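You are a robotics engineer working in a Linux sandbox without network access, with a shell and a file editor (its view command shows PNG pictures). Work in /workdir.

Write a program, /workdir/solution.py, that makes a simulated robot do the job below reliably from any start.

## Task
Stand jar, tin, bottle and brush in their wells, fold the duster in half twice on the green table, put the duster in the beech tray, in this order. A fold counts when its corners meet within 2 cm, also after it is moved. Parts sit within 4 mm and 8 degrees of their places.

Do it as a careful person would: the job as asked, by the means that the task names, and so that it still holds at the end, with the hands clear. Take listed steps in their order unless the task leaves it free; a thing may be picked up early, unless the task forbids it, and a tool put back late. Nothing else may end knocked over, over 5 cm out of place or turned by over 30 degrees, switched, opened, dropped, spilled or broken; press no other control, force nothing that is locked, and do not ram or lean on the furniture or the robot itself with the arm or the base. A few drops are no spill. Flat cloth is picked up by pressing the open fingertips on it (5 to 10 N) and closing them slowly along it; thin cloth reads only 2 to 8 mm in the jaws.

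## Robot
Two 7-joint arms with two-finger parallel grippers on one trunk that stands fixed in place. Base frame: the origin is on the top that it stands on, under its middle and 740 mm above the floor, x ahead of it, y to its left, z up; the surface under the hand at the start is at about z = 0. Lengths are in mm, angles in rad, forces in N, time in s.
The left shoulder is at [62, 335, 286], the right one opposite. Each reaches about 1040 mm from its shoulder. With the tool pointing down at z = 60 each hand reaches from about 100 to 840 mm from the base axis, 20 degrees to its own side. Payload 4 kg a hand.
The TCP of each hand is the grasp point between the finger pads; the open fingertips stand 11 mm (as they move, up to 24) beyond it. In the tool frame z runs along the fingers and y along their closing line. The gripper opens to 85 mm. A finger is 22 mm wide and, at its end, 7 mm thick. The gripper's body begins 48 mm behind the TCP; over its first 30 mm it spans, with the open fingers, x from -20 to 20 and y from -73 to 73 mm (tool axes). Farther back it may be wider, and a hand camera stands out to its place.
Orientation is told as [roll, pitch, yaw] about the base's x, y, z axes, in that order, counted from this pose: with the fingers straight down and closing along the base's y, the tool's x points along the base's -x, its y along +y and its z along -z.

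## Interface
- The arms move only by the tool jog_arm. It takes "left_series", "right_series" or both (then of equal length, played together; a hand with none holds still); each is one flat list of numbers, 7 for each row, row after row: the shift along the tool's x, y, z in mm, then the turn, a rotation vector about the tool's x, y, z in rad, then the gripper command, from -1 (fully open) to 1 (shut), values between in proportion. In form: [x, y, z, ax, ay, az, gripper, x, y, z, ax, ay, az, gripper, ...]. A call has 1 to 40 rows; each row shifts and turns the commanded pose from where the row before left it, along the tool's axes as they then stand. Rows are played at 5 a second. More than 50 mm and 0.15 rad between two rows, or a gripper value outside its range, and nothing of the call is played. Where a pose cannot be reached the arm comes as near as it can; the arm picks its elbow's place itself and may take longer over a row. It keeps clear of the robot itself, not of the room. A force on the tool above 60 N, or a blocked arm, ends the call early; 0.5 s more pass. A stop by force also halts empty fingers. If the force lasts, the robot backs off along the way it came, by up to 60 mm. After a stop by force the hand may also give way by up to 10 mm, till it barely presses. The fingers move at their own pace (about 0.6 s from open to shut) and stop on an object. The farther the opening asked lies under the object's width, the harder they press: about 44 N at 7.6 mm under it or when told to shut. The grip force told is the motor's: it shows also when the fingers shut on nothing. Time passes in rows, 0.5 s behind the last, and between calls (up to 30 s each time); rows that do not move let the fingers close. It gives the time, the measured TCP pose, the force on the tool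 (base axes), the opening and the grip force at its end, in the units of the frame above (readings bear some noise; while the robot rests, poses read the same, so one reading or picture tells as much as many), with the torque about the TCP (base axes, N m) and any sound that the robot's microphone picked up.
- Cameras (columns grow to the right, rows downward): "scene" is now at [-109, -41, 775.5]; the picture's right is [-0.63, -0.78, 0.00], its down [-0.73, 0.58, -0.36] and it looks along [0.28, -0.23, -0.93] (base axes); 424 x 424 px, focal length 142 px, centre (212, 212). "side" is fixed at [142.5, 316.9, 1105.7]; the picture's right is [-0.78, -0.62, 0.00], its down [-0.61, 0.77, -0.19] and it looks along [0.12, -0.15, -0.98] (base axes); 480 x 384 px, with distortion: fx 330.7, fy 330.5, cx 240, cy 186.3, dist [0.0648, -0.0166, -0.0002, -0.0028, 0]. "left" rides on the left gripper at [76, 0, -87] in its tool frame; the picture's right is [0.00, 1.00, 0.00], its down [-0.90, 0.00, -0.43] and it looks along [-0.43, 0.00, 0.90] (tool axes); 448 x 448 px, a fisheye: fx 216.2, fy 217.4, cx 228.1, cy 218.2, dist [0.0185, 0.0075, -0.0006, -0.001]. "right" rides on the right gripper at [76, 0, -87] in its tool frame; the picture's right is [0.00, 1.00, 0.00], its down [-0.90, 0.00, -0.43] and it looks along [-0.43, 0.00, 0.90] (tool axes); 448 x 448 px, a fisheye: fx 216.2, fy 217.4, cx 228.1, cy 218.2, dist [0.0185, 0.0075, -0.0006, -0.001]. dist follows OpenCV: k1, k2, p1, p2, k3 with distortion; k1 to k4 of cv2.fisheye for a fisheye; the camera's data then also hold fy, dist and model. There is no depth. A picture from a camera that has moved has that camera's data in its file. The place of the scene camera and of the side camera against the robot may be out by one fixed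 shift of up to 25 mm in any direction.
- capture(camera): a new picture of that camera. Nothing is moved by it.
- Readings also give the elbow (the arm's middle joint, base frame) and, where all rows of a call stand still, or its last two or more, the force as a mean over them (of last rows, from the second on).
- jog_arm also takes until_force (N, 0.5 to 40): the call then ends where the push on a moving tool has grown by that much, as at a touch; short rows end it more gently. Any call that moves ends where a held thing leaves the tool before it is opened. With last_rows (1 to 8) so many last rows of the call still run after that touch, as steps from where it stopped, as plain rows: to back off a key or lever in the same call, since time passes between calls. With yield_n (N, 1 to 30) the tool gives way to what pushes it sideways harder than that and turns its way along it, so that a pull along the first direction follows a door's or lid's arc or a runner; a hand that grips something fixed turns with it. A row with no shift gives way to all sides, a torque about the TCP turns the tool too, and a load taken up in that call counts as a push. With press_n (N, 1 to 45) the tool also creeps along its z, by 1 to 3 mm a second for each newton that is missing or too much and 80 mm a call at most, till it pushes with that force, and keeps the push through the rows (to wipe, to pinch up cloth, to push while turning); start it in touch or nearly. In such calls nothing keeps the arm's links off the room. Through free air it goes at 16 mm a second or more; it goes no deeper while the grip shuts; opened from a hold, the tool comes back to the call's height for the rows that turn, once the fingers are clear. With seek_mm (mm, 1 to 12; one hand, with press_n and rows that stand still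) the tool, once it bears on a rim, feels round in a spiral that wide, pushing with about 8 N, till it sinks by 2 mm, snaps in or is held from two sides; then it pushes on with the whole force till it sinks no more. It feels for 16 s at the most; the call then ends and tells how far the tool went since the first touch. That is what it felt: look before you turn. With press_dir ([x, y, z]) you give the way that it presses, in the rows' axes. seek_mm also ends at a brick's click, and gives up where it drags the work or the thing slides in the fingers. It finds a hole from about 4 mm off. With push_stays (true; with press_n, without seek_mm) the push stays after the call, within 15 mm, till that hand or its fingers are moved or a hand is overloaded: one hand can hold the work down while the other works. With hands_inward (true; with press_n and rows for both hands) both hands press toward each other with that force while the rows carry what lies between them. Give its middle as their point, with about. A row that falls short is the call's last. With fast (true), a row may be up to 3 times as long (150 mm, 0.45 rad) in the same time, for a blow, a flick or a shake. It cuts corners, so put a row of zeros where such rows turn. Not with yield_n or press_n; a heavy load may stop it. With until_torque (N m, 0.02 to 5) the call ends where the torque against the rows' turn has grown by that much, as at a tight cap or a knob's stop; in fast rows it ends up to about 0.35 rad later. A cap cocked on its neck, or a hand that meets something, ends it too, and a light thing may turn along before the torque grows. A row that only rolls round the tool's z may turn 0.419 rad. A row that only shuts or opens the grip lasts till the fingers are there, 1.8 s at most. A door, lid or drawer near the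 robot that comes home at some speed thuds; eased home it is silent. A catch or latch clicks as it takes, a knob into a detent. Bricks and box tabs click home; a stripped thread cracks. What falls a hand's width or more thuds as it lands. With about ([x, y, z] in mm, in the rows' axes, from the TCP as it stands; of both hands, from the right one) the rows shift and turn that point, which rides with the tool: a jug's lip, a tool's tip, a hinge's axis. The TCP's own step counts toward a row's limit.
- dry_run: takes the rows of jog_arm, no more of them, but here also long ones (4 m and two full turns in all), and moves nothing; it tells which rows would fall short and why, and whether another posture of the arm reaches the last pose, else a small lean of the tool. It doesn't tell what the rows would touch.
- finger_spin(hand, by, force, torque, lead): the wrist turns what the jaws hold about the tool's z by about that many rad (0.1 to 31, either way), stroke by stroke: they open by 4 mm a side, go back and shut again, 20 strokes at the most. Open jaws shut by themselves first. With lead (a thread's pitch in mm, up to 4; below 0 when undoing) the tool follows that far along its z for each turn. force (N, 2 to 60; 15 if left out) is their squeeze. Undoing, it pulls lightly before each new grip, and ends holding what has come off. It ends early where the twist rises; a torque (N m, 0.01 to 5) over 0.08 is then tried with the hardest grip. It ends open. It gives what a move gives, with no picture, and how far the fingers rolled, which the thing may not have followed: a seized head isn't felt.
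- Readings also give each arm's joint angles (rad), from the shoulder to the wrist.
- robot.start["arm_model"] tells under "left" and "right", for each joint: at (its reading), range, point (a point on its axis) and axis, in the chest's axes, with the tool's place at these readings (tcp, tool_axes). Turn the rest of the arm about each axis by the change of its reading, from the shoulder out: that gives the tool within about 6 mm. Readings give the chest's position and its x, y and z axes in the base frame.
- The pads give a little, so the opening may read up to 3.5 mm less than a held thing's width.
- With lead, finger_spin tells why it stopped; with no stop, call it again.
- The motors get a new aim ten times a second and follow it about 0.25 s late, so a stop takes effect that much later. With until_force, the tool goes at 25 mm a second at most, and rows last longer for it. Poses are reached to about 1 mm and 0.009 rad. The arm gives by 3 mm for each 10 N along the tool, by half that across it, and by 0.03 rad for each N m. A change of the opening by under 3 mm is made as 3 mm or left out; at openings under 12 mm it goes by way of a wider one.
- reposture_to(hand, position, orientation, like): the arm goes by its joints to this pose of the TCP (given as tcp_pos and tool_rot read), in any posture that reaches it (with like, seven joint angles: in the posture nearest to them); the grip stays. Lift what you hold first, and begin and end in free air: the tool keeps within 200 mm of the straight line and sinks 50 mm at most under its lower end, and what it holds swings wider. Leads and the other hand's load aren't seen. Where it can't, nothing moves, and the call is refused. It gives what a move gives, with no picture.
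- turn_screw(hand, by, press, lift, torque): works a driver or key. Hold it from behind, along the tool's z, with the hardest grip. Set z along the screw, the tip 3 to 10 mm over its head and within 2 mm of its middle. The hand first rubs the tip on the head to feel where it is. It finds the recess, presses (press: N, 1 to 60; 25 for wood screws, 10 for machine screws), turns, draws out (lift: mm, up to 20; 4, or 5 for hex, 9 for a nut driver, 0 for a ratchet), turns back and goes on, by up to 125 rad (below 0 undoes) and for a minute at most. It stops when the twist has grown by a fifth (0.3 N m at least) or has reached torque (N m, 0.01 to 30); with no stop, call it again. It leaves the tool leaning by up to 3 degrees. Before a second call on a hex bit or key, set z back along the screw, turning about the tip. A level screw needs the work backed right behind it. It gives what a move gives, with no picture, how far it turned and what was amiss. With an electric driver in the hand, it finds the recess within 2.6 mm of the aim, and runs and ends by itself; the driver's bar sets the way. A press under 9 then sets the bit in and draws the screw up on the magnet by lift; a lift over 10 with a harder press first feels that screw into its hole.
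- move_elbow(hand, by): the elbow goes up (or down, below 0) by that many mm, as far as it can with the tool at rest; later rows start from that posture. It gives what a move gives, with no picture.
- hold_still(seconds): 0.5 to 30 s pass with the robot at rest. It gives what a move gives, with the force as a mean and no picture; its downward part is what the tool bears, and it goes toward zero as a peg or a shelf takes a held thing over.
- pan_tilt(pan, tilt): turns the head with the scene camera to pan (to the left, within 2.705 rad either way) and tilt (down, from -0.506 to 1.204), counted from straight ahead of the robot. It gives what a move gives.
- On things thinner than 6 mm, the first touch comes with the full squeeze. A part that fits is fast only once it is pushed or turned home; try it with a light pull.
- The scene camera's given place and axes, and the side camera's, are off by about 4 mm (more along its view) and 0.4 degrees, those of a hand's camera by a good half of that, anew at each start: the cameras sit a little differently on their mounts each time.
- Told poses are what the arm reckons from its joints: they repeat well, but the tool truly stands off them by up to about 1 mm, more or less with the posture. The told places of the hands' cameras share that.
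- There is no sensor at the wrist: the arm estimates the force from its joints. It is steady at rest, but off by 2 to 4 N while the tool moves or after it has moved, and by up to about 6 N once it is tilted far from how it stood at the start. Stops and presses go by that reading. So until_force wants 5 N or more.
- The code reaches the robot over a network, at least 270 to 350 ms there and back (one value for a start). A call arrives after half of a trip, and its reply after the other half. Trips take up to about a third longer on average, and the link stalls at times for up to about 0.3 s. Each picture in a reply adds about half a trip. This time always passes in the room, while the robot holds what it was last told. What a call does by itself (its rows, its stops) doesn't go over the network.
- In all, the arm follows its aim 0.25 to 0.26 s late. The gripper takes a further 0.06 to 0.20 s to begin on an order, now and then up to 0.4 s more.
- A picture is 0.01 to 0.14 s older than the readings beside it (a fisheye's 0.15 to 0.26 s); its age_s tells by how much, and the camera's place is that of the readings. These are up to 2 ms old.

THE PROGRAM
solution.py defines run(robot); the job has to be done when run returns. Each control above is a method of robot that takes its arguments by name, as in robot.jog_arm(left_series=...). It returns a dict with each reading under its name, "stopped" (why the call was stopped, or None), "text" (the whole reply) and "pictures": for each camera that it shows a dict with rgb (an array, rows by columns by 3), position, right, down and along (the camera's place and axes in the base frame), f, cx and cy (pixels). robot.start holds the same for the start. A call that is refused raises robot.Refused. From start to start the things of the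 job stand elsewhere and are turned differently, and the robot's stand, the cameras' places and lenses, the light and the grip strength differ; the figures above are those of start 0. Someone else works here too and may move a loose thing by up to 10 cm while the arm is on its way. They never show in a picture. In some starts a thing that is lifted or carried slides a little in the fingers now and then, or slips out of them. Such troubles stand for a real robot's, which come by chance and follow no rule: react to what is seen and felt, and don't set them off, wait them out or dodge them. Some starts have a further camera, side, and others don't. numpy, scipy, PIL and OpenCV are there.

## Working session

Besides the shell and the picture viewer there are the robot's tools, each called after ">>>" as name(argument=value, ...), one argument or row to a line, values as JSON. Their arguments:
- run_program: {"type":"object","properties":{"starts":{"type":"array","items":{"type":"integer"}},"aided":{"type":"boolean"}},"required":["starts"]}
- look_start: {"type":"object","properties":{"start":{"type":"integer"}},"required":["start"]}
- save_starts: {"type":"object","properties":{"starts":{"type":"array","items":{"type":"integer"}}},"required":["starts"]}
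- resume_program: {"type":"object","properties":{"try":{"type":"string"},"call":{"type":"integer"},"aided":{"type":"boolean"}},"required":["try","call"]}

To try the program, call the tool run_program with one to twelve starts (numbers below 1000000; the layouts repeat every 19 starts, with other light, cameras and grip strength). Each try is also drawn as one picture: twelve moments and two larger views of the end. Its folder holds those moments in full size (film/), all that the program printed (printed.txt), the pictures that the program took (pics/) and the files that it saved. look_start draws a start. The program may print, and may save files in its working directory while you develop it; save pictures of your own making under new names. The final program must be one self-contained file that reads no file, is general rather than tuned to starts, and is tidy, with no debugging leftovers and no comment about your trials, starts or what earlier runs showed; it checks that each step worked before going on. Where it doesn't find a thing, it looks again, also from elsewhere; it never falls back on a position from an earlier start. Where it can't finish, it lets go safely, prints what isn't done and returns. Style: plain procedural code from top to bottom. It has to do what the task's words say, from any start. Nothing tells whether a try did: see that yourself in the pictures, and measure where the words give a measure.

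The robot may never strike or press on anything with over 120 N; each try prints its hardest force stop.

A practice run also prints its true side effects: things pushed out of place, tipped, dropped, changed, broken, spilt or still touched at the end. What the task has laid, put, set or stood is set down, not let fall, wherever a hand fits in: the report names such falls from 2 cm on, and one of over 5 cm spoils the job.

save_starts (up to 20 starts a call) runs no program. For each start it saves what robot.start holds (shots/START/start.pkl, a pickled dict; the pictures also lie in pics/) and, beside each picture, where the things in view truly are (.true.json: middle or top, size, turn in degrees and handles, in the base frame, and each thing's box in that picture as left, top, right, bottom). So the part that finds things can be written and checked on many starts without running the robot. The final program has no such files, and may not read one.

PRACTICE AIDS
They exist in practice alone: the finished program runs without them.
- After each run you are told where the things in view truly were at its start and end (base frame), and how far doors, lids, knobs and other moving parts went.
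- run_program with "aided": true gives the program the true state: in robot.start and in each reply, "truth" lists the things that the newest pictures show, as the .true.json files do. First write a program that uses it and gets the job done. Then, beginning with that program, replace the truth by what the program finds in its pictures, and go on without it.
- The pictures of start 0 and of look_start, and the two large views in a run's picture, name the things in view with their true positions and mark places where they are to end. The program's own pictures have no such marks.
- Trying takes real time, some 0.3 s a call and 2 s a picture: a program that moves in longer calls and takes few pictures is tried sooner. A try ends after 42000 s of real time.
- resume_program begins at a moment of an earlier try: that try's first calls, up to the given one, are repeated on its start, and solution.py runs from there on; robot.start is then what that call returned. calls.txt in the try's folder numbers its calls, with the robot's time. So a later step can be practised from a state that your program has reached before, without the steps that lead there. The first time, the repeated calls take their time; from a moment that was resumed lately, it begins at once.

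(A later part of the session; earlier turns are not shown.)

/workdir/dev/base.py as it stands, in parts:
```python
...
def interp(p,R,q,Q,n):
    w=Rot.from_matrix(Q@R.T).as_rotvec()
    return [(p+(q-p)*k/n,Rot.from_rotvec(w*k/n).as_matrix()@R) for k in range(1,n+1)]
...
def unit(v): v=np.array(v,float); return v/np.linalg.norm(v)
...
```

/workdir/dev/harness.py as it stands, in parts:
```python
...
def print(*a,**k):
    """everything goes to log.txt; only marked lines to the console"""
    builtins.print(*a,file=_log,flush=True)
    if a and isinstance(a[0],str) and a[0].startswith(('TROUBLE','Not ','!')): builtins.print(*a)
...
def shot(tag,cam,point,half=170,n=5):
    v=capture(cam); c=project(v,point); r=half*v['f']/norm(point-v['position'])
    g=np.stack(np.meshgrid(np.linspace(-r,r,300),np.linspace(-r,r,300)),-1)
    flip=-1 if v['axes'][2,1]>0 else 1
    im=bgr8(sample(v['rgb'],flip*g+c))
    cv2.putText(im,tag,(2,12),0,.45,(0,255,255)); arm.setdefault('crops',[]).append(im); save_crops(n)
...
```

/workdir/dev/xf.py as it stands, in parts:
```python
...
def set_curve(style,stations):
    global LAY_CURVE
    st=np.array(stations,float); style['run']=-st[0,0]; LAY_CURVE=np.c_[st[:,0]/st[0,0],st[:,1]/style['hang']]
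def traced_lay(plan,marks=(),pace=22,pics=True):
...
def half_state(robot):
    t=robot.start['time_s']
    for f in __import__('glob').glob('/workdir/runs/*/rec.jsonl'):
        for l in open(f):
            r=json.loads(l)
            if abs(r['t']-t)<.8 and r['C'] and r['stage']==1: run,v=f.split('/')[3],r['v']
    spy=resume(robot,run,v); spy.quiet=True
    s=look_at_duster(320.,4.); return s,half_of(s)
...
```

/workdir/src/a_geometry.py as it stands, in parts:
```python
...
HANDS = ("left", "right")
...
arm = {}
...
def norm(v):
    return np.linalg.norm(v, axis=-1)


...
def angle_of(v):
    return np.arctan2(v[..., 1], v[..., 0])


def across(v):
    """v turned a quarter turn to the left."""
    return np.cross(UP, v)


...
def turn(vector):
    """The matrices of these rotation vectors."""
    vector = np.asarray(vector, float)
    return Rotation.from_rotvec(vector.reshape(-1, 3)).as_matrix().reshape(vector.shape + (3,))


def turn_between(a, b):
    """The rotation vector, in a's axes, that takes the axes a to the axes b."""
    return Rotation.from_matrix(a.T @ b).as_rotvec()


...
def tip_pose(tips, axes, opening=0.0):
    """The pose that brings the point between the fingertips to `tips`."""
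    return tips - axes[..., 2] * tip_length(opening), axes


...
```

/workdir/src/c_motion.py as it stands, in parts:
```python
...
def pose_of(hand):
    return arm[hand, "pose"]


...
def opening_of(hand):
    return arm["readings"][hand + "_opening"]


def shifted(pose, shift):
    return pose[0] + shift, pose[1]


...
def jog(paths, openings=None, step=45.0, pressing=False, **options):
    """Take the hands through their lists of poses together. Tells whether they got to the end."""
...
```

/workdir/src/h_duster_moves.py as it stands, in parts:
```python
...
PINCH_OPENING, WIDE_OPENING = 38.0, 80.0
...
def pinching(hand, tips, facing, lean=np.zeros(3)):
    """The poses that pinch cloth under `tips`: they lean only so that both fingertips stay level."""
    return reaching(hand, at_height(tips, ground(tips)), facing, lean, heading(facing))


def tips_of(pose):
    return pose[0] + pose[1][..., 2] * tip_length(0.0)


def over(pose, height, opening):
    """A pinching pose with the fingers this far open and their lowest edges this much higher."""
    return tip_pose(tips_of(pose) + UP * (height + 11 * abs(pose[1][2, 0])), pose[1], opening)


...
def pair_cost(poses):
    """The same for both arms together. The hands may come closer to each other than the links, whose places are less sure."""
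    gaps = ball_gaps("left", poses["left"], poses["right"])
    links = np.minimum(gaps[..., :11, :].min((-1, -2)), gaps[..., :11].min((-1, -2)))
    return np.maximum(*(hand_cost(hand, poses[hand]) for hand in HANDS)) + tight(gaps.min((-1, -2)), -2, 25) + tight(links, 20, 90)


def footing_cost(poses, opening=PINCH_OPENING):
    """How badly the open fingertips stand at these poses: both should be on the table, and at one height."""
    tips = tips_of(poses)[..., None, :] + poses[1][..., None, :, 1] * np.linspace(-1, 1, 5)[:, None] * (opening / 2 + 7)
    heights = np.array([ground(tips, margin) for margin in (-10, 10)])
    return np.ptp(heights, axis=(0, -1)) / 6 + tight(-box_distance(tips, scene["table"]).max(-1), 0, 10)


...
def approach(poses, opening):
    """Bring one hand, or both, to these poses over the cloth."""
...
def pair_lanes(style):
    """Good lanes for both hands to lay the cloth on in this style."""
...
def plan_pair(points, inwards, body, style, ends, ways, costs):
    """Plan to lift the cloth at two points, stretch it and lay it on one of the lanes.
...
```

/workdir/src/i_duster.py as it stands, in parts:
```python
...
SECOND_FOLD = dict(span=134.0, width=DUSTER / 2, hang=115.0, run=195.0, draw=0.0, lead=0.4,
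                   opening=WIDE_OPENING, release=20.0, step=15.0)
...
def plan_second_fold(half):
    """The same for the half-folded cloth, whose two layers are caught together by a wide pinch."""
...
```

```bash
cd /workdir; grep -v '^ ' runs/071_start0/log.txt | cut -c1-220 | head -30; grep -h "pressed" runs/069_*/log.txt | awk -F'[' '{print $2}' | tr -d ']' | tr '\n' ';' | cut -c1-1500; cat dev/build.sh; sed -n 1,209p src/d_vision.py
```

```text
sight v001 t=548 area 0.51 whole True [(1.02, [448.0, 77.0]), (1.02, [370.0, 332.0])]
half [134.7 133.6 133.9] [22.4 25.  24.7] [[157.8000030517578, 159.0], [157.0, 158.5]] [[2.2, 0.1], [-1.6, 0.5]]
! 0.5
pressed {'left': -1.0, 'right': -1.0} [10.8, 4.3]
lifted [4.8, 4.5]
! top z180 (13,-78,z56) (21,-53,z41) (19,-82,z57) (-8,-72,z64) [4.8, 4.5]
! st1 z179 (9,-82,z57) (17,-55,z40) (13,-82,z56) (-12,-74,z64) [4.8, 4.5]
! st2 z151 (12,-80,z27) (21,-52,z11) (17,-81,z26) (-8,-72,z33) [4.8, 4.5]
! st3 z121 (-21,-82,z1) (-42,-57,z1) (9,-82,z1) (-28,-80,z11) [4.8, 4.5]
! st4 z100 (-54,-86,z1) (-72,-58,z1) (-41,-85,z1) (-53,-82,z5) [4.8, 4.5]
! st5 z55 (-103,-86,z1) (-117,-58,z1) (-88,-87,z1) (-98,-83,z12) [4.8, 4.5]
! st7 z11 (-128,-82,z1) (-143,-55,z1) (-116,-84,z1) (-124,-79,z14) [5.1, 4.5]
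sight v011 t=626 area 0.27 whole True [(1.02, [454.0, 158.0])]
! end (-1,-6,z1) (-14,20,z1) (12,-9,z1) (4,-4,z13) 39
5.2;8.9;10.7, 5.2;8.1, 3.7;6.6, 6.0;7.9, 4.2;10.1;10.0;8.7;12.1, 5.7;10.1;7.9;1.8, 3.2;7.1, 4.0;9.2, 4.5;8.2, 4.1;11.2;6.1;10.2;10.1;6.6, 6.5;8.1, 9.3;2.6, 3.0;8.5, 6.6;6.4;2.9;2.5;10.7;5.9, 9.6;9.1;8.4;6.1, 16.9;9.6;2.7, 12.3;5.5, 14.2;7.1, 5.9;11.2;13.0;9.5;5.5;11.0;9.6;9.1;9.7;11.4;9.8;13.3;5.0;9.0;7.4, 7.4;8.0, 8.3;7.5, 8.8;9.1, 9.4;8.0;11.3;2.7;4.6;5.9;11.6;13.7;12.6;7.5, 15.2;5.7;8.6;11.3;7.3, 9.5;6.9;8.4;3.2;12.8;8.2;2.4;11.4;1.6, 3.0;6.0, 6.4;5.5, 7.5;4.4, 8.3;4.2, 8.5;5.3;9.9;11.8;9.0;15.2;4.1;9.4;9.6;2.5;8.7;8.9;11.5;8.8, 10.6;6.4, 6.6;7.5, 9.3;8.7, 9.5;7.0, 6.2;7.5;9.2;10.8;7.8, 7.5;8.1, 6.8;2.7, 5.4;6.7;8.0;14.5;10.6;12.5;12.8;12.1;10.9;7.4, 12.4;5.2, 7.7;4.0, 5.8;3.4;10.6;9.4;10.9;3.5;8.2;5.6, 7.7;2.7, 8.5;6.0, 6.2;8.4, 6.4;3.9, 7.1;3.3;9.8;7.5;6.1;6.9, 9.0;8.8, 8.6;3.8, 5.6;5.4;9.2;10.7, 5.6;10.7, 5.2;9.6, 2.2;4.1;6.3, 11.0;3.9, 7.7;6.7, 7.2;4.9, 7.9;5.9, 5.6;9.0;10.2;11.6;12.1;10.8;5.9;9.3, 5.9;9.0, 3.8;10.3;8.9;6.6, 9.1;11.8;11.5;7.8, 7.6;6.0;7.6;7.9;0.8, 4.8;6.4;6.3, 5.5;8.7;12.5, 6.1;8.7;6.6;6.3;0.9;6.3;2.7;8.6;
cd /workdir; cat src/[a-y]_*.py $1 > solution.py


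# ---------------------------------------------------------------- cameras

# The felt's red, green and blue against its green, as logarithms.
FELT_COLOUR = np.array([-0.245, 0.0, -0.175])


def project(view, points):
    """The pixels (column, row) of points of the base frame."""
    x, y, z = np.moveaxis((np.asarray(points, float) - view["position"]) @ view["axes"], -1, 0)
    if view.get("model") == "fisheye":
        radius = np.hypot(x, y) + 1e-9
        angle = np.arctan2(radius, z)
        scale = angle * np.polyval([*view["dist"][::-1], 1], np.minimum(angle, 1.5) ** 2) / radius
    else:
        scale = 1 / np.maximum(z, 1e-3)
    return np.stack([view["f"] * x * scale + view["cx"], view.get("fy", view["f"]) * y * scale + view["cy"]], -1)


def sample(image, pixels):
    """The image's values at these pixels; 0 outside it."""
    flat = np.clip(pixels, -9, 9999).reshape(-1, 2).astype(np.float32)
    padded = np.zeros(((len(flat) // 1024 + 1) * 1024, 2), np.float32)
    padded[:len(flat)] = flat
    values = cv2.remap(image, padded.reshape(-1, 1024, 2), None, cv2.INTER_LINEAR)
    return values.reshape(len(padded), *image.shape[2:])[:len(flat)].reshape(pixels.shape[:-1] + image.shape[2:])


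def make_view(picture, camera):
    """A picture with its camera's data, and a mask of the part that the robot does not hide."""
    view = dict(picture, camera=camera, position=np.array(picture["position"], float),
                axes=Rotation.from_matrix(np.stack([picture[k] for k in ("right", "down", "along")], 1)).as_matrix(),
                rgb=np.asarray(picture["rgb"])[..., :3].astype(np.float32))
    rows, columns = view["rgb"].shape[:2]
    free = np.zeros((rows, columns), np.uint8)
    free[2:-2, 2:-2] = 1
    if camera in HANDS:
        row, column = np.mgrid[:rows, :columns]
        free[np.hypot(row - view["cy"], column - view["cx"]) > 1.1 * view["f"]] = 0
        low, aside = (row - view["cy"]) / view["f"], np.abs(column - view["cx"]) / view["f"]
        between_fingers = (aside < opening_of(camera) / 270 - 0.02) & (low < 0.5)
        free[(low > 0.07 + 0.6 * np.maximum(aside - 0.55, 0)) & ~between_fingers] = 0
        view["tool"] = pose_of(camera)[1]
        view["position"] += view["tool"] @ scene.get((camera, "mount"), np.zeros(3))
    balls = [(ball[:3], ball[3]) for ball in MAST if camera in HANDS]
    for hand in HANDS:
        balls += list(zip(*arm_balls(hand, pose_of(hand))))[:9 if hand == camera else None]
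    for middle, radius in balls:
        way = middle - view["position"]
        if way @ view["axes"][:, 2] > 1.5 * radius:
            rim = circle_edges(middle, unit(way), 1.15 * radius)[:, 0]
            cv2.fillConvexPoly(free, np.clip(project(view, rim), -3000, 3000).astype(np.int32), 0)
    view["free"] = free.astype(np.float32)
    if "table" in scene:
        balance_colours(view)
    view.update(colours_of(view["rgb"]))
    return view


def balance_colours(view):
    """Take the camera's colour cast out of a view, going by the felt."""
    points = grid(scene["table"][0], 750, 10).reshape(-1, 3)
    points = points[(box_distance(points, scene["table"]) < -50) & (unit(points - view["position"])[:, 2] < -0.6)]
    pixels = project(view, points)
    logs = np.log(sample(view["rgb"], pixels[sample(view["free"], pixels) > 0.9]) + 6)
    casts = logs - logs[:, 1:2] - FELT_COLOUR
    casts = casts[norm(casts) < 0.25]
    if len(casts) > 400:
        scene[view["camera"], "cast"] = np.median(casts, 0)
    view["rgb"] = np.maximum((view["rgb"] + 6) * np.exp(-scene.get((view["camera"], "cast"), 0.0)) - 6, 0).astype(np.float32)


def capture(camera):
    return make_view(arm["robot"].capture(camera=camera)["pictures"][camera], camera)


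def above(value, limit, softness):
    """A soft step from 0 to 1 where the value passes the limit."""
    return 0.5 + 0.5 * np.tanh((value - limit) / softness)


def colours_of(rgb):
    """For each colour that matters here, how surely (0 to 1) each pixel shows it."""
    red, light, blue = np.moveaxis(np.log(rgb + 6), -1, 0)
    red, blue = red - light, blue - light
    plain = above(red, -0.09, 0.04) * above(-red, -0.2, 0.06) * above(blue, -0.33, 0.08) * above(-blue, -0.1, 0.05)
    return {"felt": above(-red, 0.14, 0.07) * above(-blue, -0.05, 0.06) * above(blue - red, -0.1, 0.1),
            "wood": above(red, 0.04, 0.07) * above(red - blue, 0.25, 0.1),
            "blue": above(blue, 0.1, 0.06) * above(blue - red, 0.25, 0.1),
            "red": above(red, 0.5, 0.15) * above(red + blue, 0.4, 0.15),
            "yellow": above(-blue - 1.6 * red, 0.22, 0.1) * above(red, -0.06, 0.04) * above(light, 4.3, 0.2),
            "amber": above(red, 0.3, 0.1) * above(-red - blue, -0.45, 0.15) * above(-light, -4.9, 0.2),
            "pale": plain * above(light, 4.65, 0.15),
            "black": plain * above(-light, -4.7, 0.15),
            "dark": above(-light, -4.45, 0.2)}


def look_at(target, distance, hands=HANDS, slant=0.0, side=None, spin=None):
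    """Take a picture with a hand's camera this far from the target.

    As nearly as the arm can, it looks down at this slant, from this side, with the hand spun this far.
    """
    facings, leans, sides = (a.ravel() for a in np.meshgrid(np.arange(20) * np.pi / 10, [0.0, 0.1, 0.2, 0.35, 0.55, 0.75],
                                                            np.arange(12) * np.pi / 6))
    best = None
    for hand in hands:
        bearing = angle_of(target - SHOULDER[hand])
        axes = tool_axes(bearing + facings, leans[:, None] * heading(bearing + sides))
        poses = target - axes[..., 2] * distance - axes @ CAMERA_AT, axes
        points, spins = in_base(poses, np.concatenate([hand_hull(85), arm[hand, "load"]])), wrap(facings)
        costs = (3 * pose_cost(hand, poses) + np.abs(leans - slant)
                 + tight(np.minimum(things_gap(points), points[..., 2].min(-1)), 15, 30)
                 + 0.03 * np.abs(spins - to_polar(hand, pose_of(hand))[5]) + norm(poses[0] - pose_of(hand)[0]) / 5000
                 + (0.1 * spins ** 2 if spin is None else 0.5 * np.abs(spins - spin))
                 + (0 if side is None else 0.2 * np.abs(wrap(bearing + sides - side))))
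        index = np.argmin(costs)
        if best is None or costs[index] < best[0]:
            best = costs[index], hand, (poses[0][index], axes[index])
    cost, hand, pose = best
    if cost > 4:
        raise Trouble("no camera can be brought there")
    go(hand, pose, opening=None if len(arm[hand, "load"]) else 85.0)
    return capture(hand)


def grid(middle, half, step, z=0.0):
    """Points of a level square; the first index runs along x, the second along y."""
    steps = np.arange(-half, half + step / 2, step)
    return at_height(np.stack(np.meshgrid(middle[0] + steps, middle[1] + steps, indexing="ij"), -1), z)


def seen_from_above(views, points, *colours, spread=0):
    """How surely these points show each colour, as a mean over the views that see them; 0 where none does."""
    total, weights = 0.0, 0.0
    for view in views:
        pixels, way = project(view, points), points - view["position"]
        weight = sample(view["free"], pixels) * (view["f"] * unit(way)[..., 2] / norm(way)) ** 4
        images = [ndimage.maximum_filter(view[colour], 1 + 2 * spread) for colour in colours]
        total, weights = total + np.array([sample(image, pixels) for image in images]) * weight, weights + weight
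    return total / (weights + 1e-6)


def inside(along, beside, length, width, step=4.0):
    """1 inside a rectangle and 0 outside it, with a soft edge."""
    return (np.clip((length / 2 - np.abs(along)) / step + 0.5, 0, 1)
            * np.clip((width / 2 - np.abs(beside)) / step + 0.5, 0, 1))


def best_match(maps, points, areas, reach, angles, allowed=True):
    """Slide and turn a pattern, one area for each map, to where the maps' means over the areas are greatest."""
    step = points[1, 0, 0] - points[0, 0, 0]
    offsets = grid((0, 0), step * math.ceil(reach / step), step)
    best = (-np.inf, None, None)
    for angle in angles:
        kernels = areas(offsets @ heading(angle), offsets @ across(heading(angle)))
        score = sum(cv2.filter2D(values.astype(np.float32), -1, (kernel / kernel.sum()).astype(np.float32),
                                 borderType=cv2.BORDER_CONSTANT) for values, kernel in zip(maps, kernels)) / len(maps)
        score = np.where(allowed, score, -1)
        index = np.unravel_index(np.argmax(score), score.shape)
        if score[index] > best[0]:
            best = float(score[index]), points[index], float(angle)
    return best


def circle_edges(middle, axis, radius):
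    """Points round a circle, and its direction at each."""
    first = unit(np.cross(axis, [0.3, 0.5, 0.8]))
    angles = np.linspace(0, 2 * np.pi, int(1.5 * radius) + 8, endpoint=False)[:, None]
    spokes = np.cos(angles) * first + np.sin(angles) * np.cross(axis, first)
    return np.stack([middle + radius * spokes, np.cross(axis, spokes)], 1)


def box_edges(box, z):
    """Points round a level rectangle, and its direction at each."""
    middle, angle, length, width = box
    edges = []
    for quarter, (long, wide) in enumerate([(length, width), (width, length)] * 2):
        way = heading(angle + quarter * np.pi / 2)
        edges += [(at_height(middle, z) + way * s + across(way) * wide / 2, way) for s in np.arange(2 - long / 2, long / 2, 4)]
    return np.array(edges)


def snap(view, edges, pivot, reach, swing=0.0, rise=False):
    """Shift a thing's edges, and turn them about the pivot, until they lie on steps of colour.

    Gives the mean contrast across the edges, the shift and the turn.
    """
    edges = edges[sample(view["free"], project(view, edges[:, 0])) > 0.9]
    if len(edges) < 12:
        return 0.0, np.zeros(3), 0.0
    rays = edges[:, 0] - view["position"]
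    sideways = unit(np.cross(edges[:, 1], rays)) * norm(rays)[:, None] / view["f"]
    sides = edges[:, 0] - pivot + np.array([sideways, -sideways])
    image = cv2.GaussianBlur(np.sqrt(view["rgb"]), (0, 0), 0.6)

    def contrast(shifts, angle):
        values = sample(image, project(view, sides @ turn(UP * angle).T + pivot + shifts[:, None, None]))
        return np.log1p(norm(values[:, 0] - values[:, 1])).mean(-1)

    shifts = grid((0, 0), reach, 1.0).reshape(-1, 3)
    angles = np.linspace(-swing, swing, 1 + 2 * math.ceil(swing * norm(sides).max() / 2))
    table = np.array([contrast(shifts, angle) for angle in angles])
    row, column = np.unravel_index(np.argmax(table), table.shape)
    start, scale = np.r_[shifts[column], angles[row]], np.array([1, 1, 2.0 * rise, 0.01 * (swing > 0)])
    fit = minimize(lambda p: -contrast((start + p * scale)[None, :3], start[3] + p[3] * scale[3])[0], np.zeros(4),
                   method="Nelder-Mead", options=dict(initial_simplex=np.eye(5, 4), xatol=0.03, fatol=1e-4))
    found = start + fit.x * scale
    return -fit.fun, found[:3], found[3]
```

```bash
cd /workdir; mkdir -p dev/q; cat >> dev/xf.py <<'EOF'
import os
def variant():
    for f in sorted(os.listdir('/workdir/dev/q')):
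        try: os.rename('/workdir/dev/q/'+f,'/workdir/dev/taken_'+f)
        except OSError: continue
        v=eval(open('/workdir/dev/taken_'+f).read()); os.remove('/workdir/dev/taken_'+f); print('! variant',v); return v
    return {}
EOF
cat > dev/enq.py <<'EOF'
import sys,os,glob
for f in glob.glob('/workdir/dev/q/*'): os.remove(f)
for i,a in enumerate(sys.argv[1:]): open(f'/workdir/dev/q/{i:02d}','w').write('dict('+a+')')
EOF
cat > dev/x35.py <<'EOF'
def pinch(poses,width=PINCH_OPENING,depth=1.0,pace=7.5):
    V=arm['V']
    approach({h:over(p,90,width) for h,p in poses.items()},width)
    jog({h:[over(p,30,width)] for h,p in poses.items()}); f0=[arm['readings'][h+'_contact_force'][2] for h in poses]
    jog({h:[over(p,4,width),over(p,-depth,width),over(p,-depth,width),over(p,-depth,width)] for h,p in poses.items()},pressing=True)
    print('! pressed',f0,[arm['readings'][h+'_contact_force'][2] for h in poses],[round(pose_of(h)[0][2]-over(p,0,width)[0][2],1) for h,p in poses.items()],'hem hand',min(poses,key=lambda h:norm(tips_of(poses[h])-arm['hem'])))
    os=[*np.arange(width,0,-pace),0.,0.,0.]
    jog({h:[over(p,-depth+V.get('rise',.6)*(1-o/width),o) for o in os] for h,p in poses.items()},dict.fromkeys(poses,os),pressing=True)
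    arm['shut']=[opening_of(h) for h in poses]; print('! shut',arm['shut'],[arm['readings'][h+'_contact_force'][2] for h in poses])
    jog({h:[over(p,-depth+z,0.) for z in (4,8,25)] for h,p in poses.items()}); arm['lifted']=[opening_of(h) for h in poses]
def run(robot):
    V=arm['V']=variant(); t0=time.time(); s,half=half_state(robot); arm['hem']=half['edge']
    set_curve(SECOND_FOLD,V.get('curve',[(-250,180),(-235,150),(-170,122),(-120,100),(-65,55),(-20,20),(0,11)]))
    half['edge']=half['edge']+half['inward']*(V.get('inset',16)-16); SECOND_FOLD['opening']=V.get('width',80.)
    plan=plan_second_fold(half); plan.update(depth=V.get('depth',1.),pace=V.get('pace',7.5)); traced_lay(plan,(3,),pics=True); print('! wall',round(t0)%10000,round(time.time())%10000)
EOF
sh dev/build.sh "dev/harness.py dev/xf.py dev/x35.py"; python3 dev/enq.py "depth=6" "depth=3,pace=3" "depth=3,inset=36"
```

```text
(no output)
```

>>> resume_program(
  try="069_start0",
  call=181,
  aided=true,
)

```text
start 0: the program ran to its end; ended at 631 s after 29 calls; force stops 0; side effects: none; picture: runs/073_start0/film.png
truly, at the start (base frame, mm): oak holder middle [177.0, 73.0, 14.0], turned -39.0 degrees; beeswax jar middle [340.0, -3.0, 27.0], turned 108.0 degrees; polish tin middle [149.0, -131.0, 43.0], turned -45.0 degrees; oil bottle middle [254.0, -228.0, 15.0], turned -135.0 degrees; stubby brush middle [270.0, -52.0, 53.0], turned 97.0 degrees; duster middle [434.0, 460.0, 25.0], its own corners [[389.0, 485.0, 1.0], [495.0, 543.0, 7.0], [527.0, 482.0, 1.0], [379.0, 440.0, 1.0]], 17% lying open; green table top [88.0, 138.0, 0.0], turned 45.0 degrees; beech tray top [647.0, 341.0, 4.0], turned 63.0 degrees; beech tray middle [647.0, 341.0, 13.0], turned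 63.0 degrees; polish board middle [230.0, -117.0, 4.0], turned 45.0 degrees
truly, at the end (base frame, mm): oak holder middle [176.0, 73.0, 14.0], turned -39.0 degrees; beeswax jar middle [122.0, 118.0, 35.0], turned 83.0 degrees; polish tin middle [167.0, 81.0, 43.0], turned 6.0 degrees; oil bottle middle [203.0, 52.0, 50.0], turned 73.0 degrees; stubby brush middle [237.0, 24.0, 53.0], turned 117.0 degrees; duster middle [380.0, 157.0, 5.0], its own corners [[487.0, 159.0, 1.0], [456.0, 130.0, 1.0], [481.0, 167.0, 1.0], [483.0, 162.0, 16.0]], 28% lying open; green table top [88.0, 138.0, 0.0], turned 45.0 degrees; beech tray top [647.0, 341.0, 4.0], turned 63.0 degrees; beech tray middle [647.0, 341.0, 13.0], turned 63.0 degrees; polish board middle [230.0, -117.0, 4.0], turned 45.0 degrees
! variant {'depth': 6}
! pressed [2.5, 0.4] [19.5, 10.2] [np.float64(1.0), np.float64(-0.0)] hem hand left
! shut [4.5, 4.8] [16.1, 9.0]
! top z180 (14,-78,z58) (24,-50,z45) (28,-78,z57) (-25,-81,z68) [4.5, 4.5]
! st3 z122 (-13,-81,z1) (-9,-30,z1) (2,-81,z1) (-34,-82,z12) [4.5, 4.5]
! st7 z11 (-125,-83,z1) (-125,-40,z1) (-115,-85,z1) (-120,-81,z16) [4.5, 4.5]
! end (-4,-10,z1) (-3,32,z1) (6,-12,z1) (1,-10,z16) 45
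! wall 2442 2641
```

>>> resume_program(
  try="069_start0",
  call=181,
  aided=true,
)

```text
start 0: the program ran to its end; ended at 629 s after 29 calls; force stops 0; side effects: none; picture: runs/074_start0/film.png
truly, at the start (base frame, mm): oak holder middle [177.0, 73.0, 14.0], turned -39.0 degrees; beeswax jar middle [340.0, -3.0, 27.0], turned 108.0 degrees; polish tin middle [149.0, -131.0, 43.0], turned -45.0 degrees; oil bottle middle [254.0, -228.0, 15.0], turned -135.0 degrees; stubby brush middle [270.0, -52.0, 53.0], turned 97.0 degrees; duster middle [434.0, 460.0, 25.0], its own corners [[389.0, 485.0, 1.0], [495.0, 543.0, 7.0], [527.0, 482.0, 1.0], [379.0, 440.0, 1.0]], 17% lying open; green table top [88.0, 138.0, 0.0], turned 45.0 degrees; beech tray top [647.0, 341.0, 4.0], turned 63.0 degrees; beech tray middle [647.0, 341.0, 13.0], turned 63.0 degrees; polish board middle [230.0, -117.0, 4.0], turned 45.0 degrees
truly, at the end (base frame, mm): oak holder middle [176.0, 73.0, 14.0], turned -39.0 degrees; beeswax jar middle [122.0, 118.0, 35.0], turned 83.0 degrees; polish tin middle [167.0, 81.0, 43.0], turned 6.0 degrees; oil bottle middle [203.0, 52.0, 50.0], turned 73.0 degrees; stubby brush middle [237.0, 24.0, 53.0], turned 117.0 degrees; duster middle [380.0, 158.0, 5.0], its own corners [[487.0, 157.0, 1.0], [478.0, 127.0, 1.0], [481.0, 164.0, 1.0], [484.0, 159.0, 14.0]], 27% lying open; green table top [88.0, 138.0, 0.0], turned 45.0 degrees; beech tray top [647.0, 341.0, 4.0], turned 63.0 degrees; beech tray middle [647.0, 341.0, 13.0], turned 63.0 degrees; polish board middle [230.0, -117.0, 4.0], turned 45.0 degrees
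! variant {'depth': 3, 'pace': 3}
! pressed [0.9, -0.3] [11.9, 8.9] [np.float64(1.5), np.float64(0.3)] hem hand left
! shut [3.9, 3.3] [11.7, 5.1]
! top z180 (12,-77,z56) (23,-51,z44) (19,-78,z56) (-26,-79,z64) [3.9, 3.3]
! st3 z122 (-41,-78,z6) (-29,-49,z1) (0,-79,z1) (-52,-78,z16) [3.9, 3.3]
! st7 z11 (-126,-82,z1) (-142,-54,z1) (-117,-82,z1) (-122,-81,z14) [3.9, 3.3]
! end (1,-7,z1) (-14,21,z1) (10,-8,z1) (4,-6,z14) 37
! wall 2665 2903
```

>>> resume_program(
  try="069_start0",
  call=181,
  aided=true,
)

```text
start 0: the program ran to its end; ended at 630 s after 28 calls; force stops 0; side effects: none; picture: runs/075_start0/film.png
truly, at the start (base frame, mm): oak holder middle [177.0, 73.0, 14.0], turned -39.0 degrees; beeswax jar middle [340.0, -3.0, 27.0], turned 108.0 degrees; polish tin middle [149.0, -131.0, 43.0], turned -45.0 degrees; oil bottle middle [254.0, -228.0, 15.0], turned -135.0 degrees; stubby brush middle [270.0, -52.0, 53.0], turned 97.0 degrees; duster middle [434.0, 460.0, 25.0], its own corners [[389.0, 485.0, 1.0], [495.0, 543.0, 7.0], [527.0, 482.0, 1.0], [379.0, 440.0, 1.0]], 17% lying open; green table top [88.0, 138.0, 0.0], turned 45.0 degrees; beech tray top [647.0, 341.0, 4.0], turned 63.0 degrees; beech tray middle [647.0, 341.0, 13.0], turned 63.0 degrees; polish board middle [230.0, -117.0, 4.0], turned 45.0 degrees
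truly, at the end (base frame, mm): oak holder middle [176.0, 73.0, 14.0], turned -39.0 degrees; beeswax jar middle [122.0, 118.0, 35.0], turned 83.0 degrees; polish tin middle [167.0, 81.0, 43.0], turned 6.0 degrees; oil bottle middle [203.0, 52.0, 50.0], turned 73.0 degrees; stubby brush middle [237.0, 24.0, 53.0], turned 117.0 degrees; duster middle [390.0, 173.0, 6.0], its own corners [[500.0, 145.0, 1.0], [486.0, 172.0, 1.0], [488.0, 209.0, 7.0], [494.0, 170.0, 14.0]], 29% lying open; green table top [88.0, 138.0, 0.0], turned 45.0 degrees; beech tray top [647.0, 341.0, 4.0], turned 63.0 degrees; beech tray middle [647.0, 341.0, 13.0], turned 63.0 degrees; polish board middle [230.0, -117.0, 4.0], turned 45.0 degrees
! variant {'depth': 3, 'inset': 36}
! pressed [1.8, 0.6] [11.4, 7.7] [np.float64(0.8), np.float64(0.9)] hem hand left
! shut [5.7, 4.8] [12.4, 4.4]
! top z181 (-8,-73,z32) (13,-71,z59) (13,-108,z78) (-36,-80,z61) [3.6, 4.8]
! st3 z122 (-59,-73,z1) (1,-73,z1) (11,-110,z19) (-44,-88,z8) [3.6, 4.8]
! st7 z11 (-145,-81,z1) (-116,-90,z1) (-91,-118,z4) (-123,-94,z14) [3.6, 2.7]
! end (-26,15,z1) (3,6,z1) (28,-22,z7) (-4,1,z14) 65
! wall 2932 3203
```

```bash
cd /workdir; cat > dev/x36.py <<'EOF'
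def pair_takes(points, inwards, opening):
    takes=[]
    for first,apart in itertools.product((0,1),(0.2,)):
        choices=[[(spin,pinching(hand,points[i],angle_of(inwards[i])+spin,-(apart if i else .1)*inwards[i])) for spin in ((0,np.pi) if i else (np.pi/2,-np.pi/2))] for hand,i in zip(HANDS,(first,1-first))]
        for left,right in itertools.product(*choices):
            poses={"left":left[1],"right":right[1]}
            takes.append((pair_cost(poses)+sum(footing_cost(p,opening) for p in poses.values()),first,(left[0],right[0]),apart,poses))
    return takes
def pinch(poses,width=PINCH_OPENING,depth=1.0,pace=7.5):
    V=arm['V']; hem=min(poses,key=lambda h:norm(tips_of(poses[h])-arm['hem'])); out=-arm['inward']; W={h:V.get('sw',36.) if h==hem else width for h in poses}
    def P(h,z,s):
        o=W[h]*s
        if h!=hem: return over(poses[h],z,o)
        return shifted(over(poses[h],z+(o/2+7)*abs(poses[h][1][2,1]),o),out*o/2)
    approach({h:P(h,90,1) for h in poses},width)
    jog({h:[P(h,30,1)] for h in poses},{h:[W[h]] for h in poses}); f0=[arm['readings'][h+'_contact_force'][2] for h in poses]
    D={h:V.get('sd',2.) if h==hem else depth for h in poses}
    jog({h:[P(h,4,1)]+[P(h,-D[h],1)]*3 for h in poses},pressing=True)
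    print('! pressed',f0,[arm['readings'][h+'_contact_force'][2] for h in poses],'hem hand',hem)
    ss=[*np.linspace(1,0,11),0.,0.,0.]
    jog({h:[P(h,-D[h]+.6*(1-s),s) for s in ss] for h in poses},{h:[W[h]*s for s in ss] for h in poses},pressing=True)
    arm['shut']=[opening_of(h) for h in poses]; print('! shut',arm['shut'],[arm['readings'][h+'_contact_force'][2] for h in poses])
    jog({h:[P(h,-D[h]+z,0.) for z in (4,8,25)] for h in poses}); arm['lifted']=[opening_of(h) for h in poses]
def run(robot):
    V=arm['V']=variant(); s,half=half_state(robot); arm['hem']=half['edge']; arm['inward']=half['inward']
    set_curve(SECOND_FOLD,V.get('curve',[(-270,205),(-255,175),(-190,147),(-135,118),(-70,60),(-20,20),(0,11)]))
    ends,ways,costs=pair_lanes(SECOND_FOLD); plans=[]
    for sign in (1,-1):
        body=across(half['inward'])*sign
        points=half['edge']+half['inward']*V.get('inner',22)+body*V.get('shift',0),half['fold']-half['inward']*9+body*V.get('shift2',0); line=unit(points[1]-points[0])
        style=dict(SECOND_FOLD,span=norm(points[1]-points[0])+V.get('extra',0),opening=V.get('width',38.),lead=V.get('lead',.2),release=V.get('release',24.))
        plans.append(plan_pair(points,(line,-line),body,style,ends,ways,costs))
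    plan=min(plans,key=lambda p:p['cost']); print('! cost',plan['cost']); traced_lay(plan,(3,),pics=True)
EOF
sh dev/build.sh "dev/harness.py dev/xf.py dev/x36.py"; python3 dev/enq.py "shift=0"
```

```text
(no output)
```

>>> resume_program(
  try="069_start0",
  call=181,
  aided=true,
)

```text
start 0: the program ran to its end; ended at 620 s after 28 calls; force stops 0; side effects: none; picture: runs/076_start0/film.png
truly, at the start (base frame, mm): oak holder middle [177.0, 73.0, 14.0], turned -39.0 degrees; beeswax jar middle [340.0, -3.0, 27.0], turned 108.0 degrees; polish tin middle [149.0, -131.0, 43.0], turned -45.0 degrees; oil bottle middle [254.0, -228.0, 15.0], turned -135.0 degrees; stubby brush middle [270.0, -52.0, 53.0], turned 97.0 degrees; duster middle [434.0, 460.0, 25.0], its own corners [[389.0, 485.0, 1.0], [495.0, 543.0, 7.0], [527.0, 482.0, 1.0], [379.0, 440.0, 1.0]], 17% lying open; green table top [88.0, 138.0, 0.0], turned 45.0 degrees; beech tray top [647.0, 341.0, 4.0], turned 63.0 degrees; beech tray middle [647.0, 341.0, 13.0], turned 63.0 degrees; polish board middle [230.0, -117.0, 4.0], turned 45.0 degrees
truly, at the end (base frame, mm): oak holder middle [176.0, 73.0, 14.0], turned -39.0 degrees; beeswax jar middle [122.0, 118.0, 35.0], turned 83.0 degrees; polish tin middle [167.0, 81.0, 43.0], turned 6.0 degrees; oil bottle middle [203.0, 52.0, 50.0], turned 73.0 degrees; stubby brush middle [237.0, 24.0, 53.0], turned 117.0 degrees; duster middle [385.0, 154.0, 7.0], its own corners [[466.0, 74.0, 2.0], [427.0, 100.0, 1.0], [481.0, 215.0, 6.0], [493.0, 154.0, 10.0]], 31% lying open; green table top [88.0, 138.0, 0.0], turned 45.0 degrees; beech tray top [647.0, 341.0, 4.0], turned 63.0 degrees; polish board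 middle [230.0, -117.0, 4.0], turned 45.0 degrees; beech tray middle [647.0, 341.0, 13.0], turned 63.0 degrees
! variant {'shift': 0}
! cost 0.48514584148173484
! pressed [1.2, 0.6] [6.9, 6.4] hem hand left
! shut [2.1, 2.7] [6.3, 5.9]
! top z205 (-2,-5,z22) (37,-12,z33) (20,-93,z94) (-46,-76,z75) [2.1, 2.7]
! st3 z147 (-63,-7,z1) (1,12,z2) (17,-94,z36) (-44,-79,z18) [1.5, 2.7]
! st7 z11 (-185,7,z3) (-138,16,z1) (-95,-102,z8) (-147,-69,z10) [1.5, 2.7]
! end (-43,44,z2) (3,53,z1) (46,-66,z6) (-6,-31,z10) 142
```

View /workdir/runs/076_start0/crops.png

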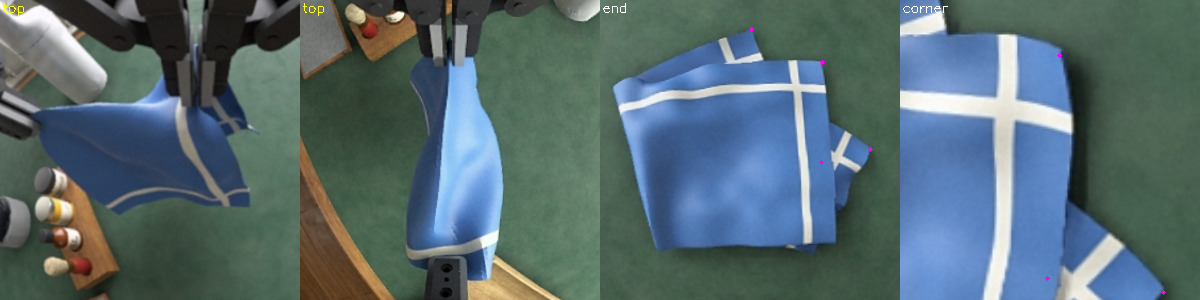

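```bash
cd /workdir; cat > dev/x37.py <<'EOF'
def tilted(p,t,z,o):
    return over(tip_pose(tips_of(p),p[1]@turn([t,0,0])),z,o)
def wrench(h): return np.array(arm['readings'][h+'_contact_force']),np.array(arm['readings'][h+'_wrist_torque'])
def pinch(poses,width=PINCH_OPENING,depth=1.0,pace=7.5):
    V=arm['V']
    approach({h:over(p,90,width) for h,p in poses.items()},width)
    jog({h:[over(p,30,width),over(p,10,width),over(p,10,width),over(p,10,width)] for h,p in poses.items()}); w0={h:wrench(h) for h in poses}
    T={h:[] for h in poses}; ts=(-.04,-.02,0,.02,.04)
    for t in ts:
        jog({h:[tilted(p,t,8,width)]+[tilted(p,t,-depth,width)]*3 for h,p in poses.items()},pressing=True)
        for h,p in poses.items(): T[h].append((wrench(h)[1]-w0[h][1])@p[1][:,0])
        print('!',t,[(round((wrench(h)[0]-w0[h][0])[2],1),((wrench(h)[1]-w0[h][1])@p[1]).round(2).tolist(),round(turn_between(p[1],pose_of(h)[1])[0],3),round(pose_of(h)[0][2]-over(p,0,width)[0][2],1)) for h,p in poses.items()])
    tb={h:float(np.interp(0,sorted(T[h]),np.array(ts)[np.argsort(T[h])]))+V.get('bias',0) for h in poses}; print('! tilt',tb)
    jog({h:[tilted(p,tb[h],8,width)]+[tilted(p,tb[h],-depth,width)]*3 for h,p in poses.items()},pressing=True)
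    os=[*np.arange(width,0,-pace),0.,0.,0.]
    for part in (os[:3],os[3:6],os[6:]):
        jog({h:[tilted(p,tb[h],-depth+V.get('rise',.6)*(1-o/width),o) for o in part] for h,p in poses.items()},dict.fromkeys(poses,part),pressing=True)
        print('!',[(opening_of(h),round((wrench(h)[0]-w0[h][0])[2],1),((wrench(h)[1]-w0[h][1])@p[1]).round(2).tolist()) for h,p in poses.items()]); shot('closing','left',tips_of(poses['left']),60,4)
    arm['shut']=[opening_of(h) for h in poses]
    jog({h:[over(p,-depth+z,0.) for z in (4,8,25)] for h,p in poses.items()}); arm['lifted']=[opening_of(h) for h in poses]; shot('lifted','left',tips_of(poses['left']),60,4)
def run(robot):
    V=arm['V']=variant(); s,half=half_state(robot); arm['hem']=half['edge']
    set_curve(SECOND_FOLD,V.get('curve',[(-250,180),(-235,150),(-170,122),(-120,100),(-65,55),(-20,20),(0,11)]))
    half['edge']=half['edge']+half['inward']*(V.get('inset',16)-16); SECOND_FOLD['opening']=V.get('width',80.)
    plan=plan_second_fold(half); plan.update(depth=V.get('depth',1.),pace=V.get('pace',7.5)); traced_lay(plan,(3,),pics=True)
EOF
sh dev/build.sh "dev/harness.py dev/xf.py dev/x37.py"; python3 dev/enq.py "depth=3"
```

```text
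(no output)
```

>>> resume_program(
  try="069_start0",
  call=181,
  aided=true,
)

```text
start 0: the program ran to its end; ended at 645 s after 40 calls; force stops 0; side effects: none; picture: runs/077_start0/film.png
truly, at the start (base frame, mm): oak holder middle [177.0, 73.0, 14.0], turned -39.0 degrees; beeswax jar middle [340.0, -3.0, 27.0], turned 108.0 degrees; polish tin middle [149.0, -131.0, 43.0], turned -45.0 degrees; oil bottle middle [254.0, -228.0, 15.0], turned -135.0 degrees; stubby brush middle [270.0, -52.0, 53.0], turned 97.0 degrees; duster middle [434.0, 460.0, 25.0], its own corners [[389.0, 485.0, 1.0], [495.0, 543.0, 7.0], [527.0, 482.0, 1.0], [379.0, 440.0, 1.0]], 17% lying open; green table top [88.0, 138.0, 0.0], turned 45.0 degrees; beech tray top [647.0, 341.0, 4.0], turned 63.0 degrees; beech tray middle [647.0, 341.0, 13.0], turned 63.0 degrees; polish board middle [230.0, -117.0, 4.0], turned 45.0 degrees
truly, at the end (base frame, mm): oak holder middle [176.0, 73.0, 14.0], turned -39.0 degrees; beeswax jar middle [122.0, 118.0, 35.0], turned 83.0 degrees; polish tin middle [167.0, 81.0, 43.0], turned 6.0 degrees; oil bottle middle [203.0, 52.0, 50.0], turned 73.0 degrees; stubby brush middle [237.0, 24.0, 53.0], turned 117.0 degrees; duster middle [379.0, 157.0, 5.0], its own corners [[487.0, 153.0, 3.0], [480.0, 150.0, 3.0], [481.0, 166.0, 1.0], [481.0, 155.0, 17.0]], 25% lying open; green table top [88.0, 138.0, 0.0], turned 45.0 degrees; beech tray top [647.0, 341.0, 4.0], turned 63.0 degrees; beech tray middle [647.0, 341.0, 13.0], turned 63.0 degrees; polish board middle [230.0, -117.0, 4.0], turned 45.0 degrees
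! variant {'depth': 3}
! -0.04 [(np.float64(10.2), [0.58, 0.19, -0.08], np.float64(-0.029), np.float64(1.2)), (np.float64(6.3), [0.07, -0.13, 0.08], np.float64(-0.024), np.float64(0.8))]
! -0.02 [(np.float64(3.6), [0.37, -0.07, 0.16], np.float64(-0.01), np.float64(1.8)), (np.float64(1.2), [-0.19, -0.14, 0.11], np.float64(-0.003), np.float64(1.6))]
! 0 [(np.float64(10.7), [0.18, 0.13, 0.04], np.float64(-0.003), np.float64(1.2)), (np.float64(8.1), [0.01, -0.04, -0.07], np.float64(0.001), np.float64(1.0))]
! 0.02 [(np.float64(11.2), [-0.09, 0.02, 0.07], np.float64(0.013), np.float64(1.3)), (np.float64(8.8), [-0.29, -0.21, -0.11], np.float64(0.009), np.float64(0.8))]
! 0.04 [(np.float64(11.6), [-0.13, -0.11, 0.25], np.float64(0.027), np.float64(0.8)), (np.float64(8.6), [-0.55, -0.45, -0.22], np.float64(0.029), np.float64(0.9))]
! tilt {'left': 0.01341822491674725, 'right': -0.0006552405740813012}
! [(63.3, np.float64(14.7), [0.19, 0.21, 0.08]), (63.9, np.float64(6.4), [0.03, -0.11, 0.07])]
! [(41.1, np.float64(12.5), [0.22, 0.07, 0.08]), (40.8, np.float64(6.9), [-0.09, -0.35, 0.02])]
! [(6.0, np.float64(10.5), [-0.14, 0.02, 0.15]), (5.1, np.float64(5.3), [-0.54, -0.21, -0.09])]
! top z181 (5,-76,z52) (19,-65,z57) (19,-80,z57) (-33,-73,z63) [4.8, 4.8]
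! st3 z122 (-20,-80,z1) (2,-65,z1) (7,-81,z1) (-33,-75,z6) [4.8, 4.8]
! st7 z11 (-129,-79,z2) (-127,-71,z3) (-116,-83,z1) (-124,-75,z17) [4.8, 4.8]
! end (-5,-1,z3) (-3,6,z3) (8,-6,z1) (0,2,z17) 19
```

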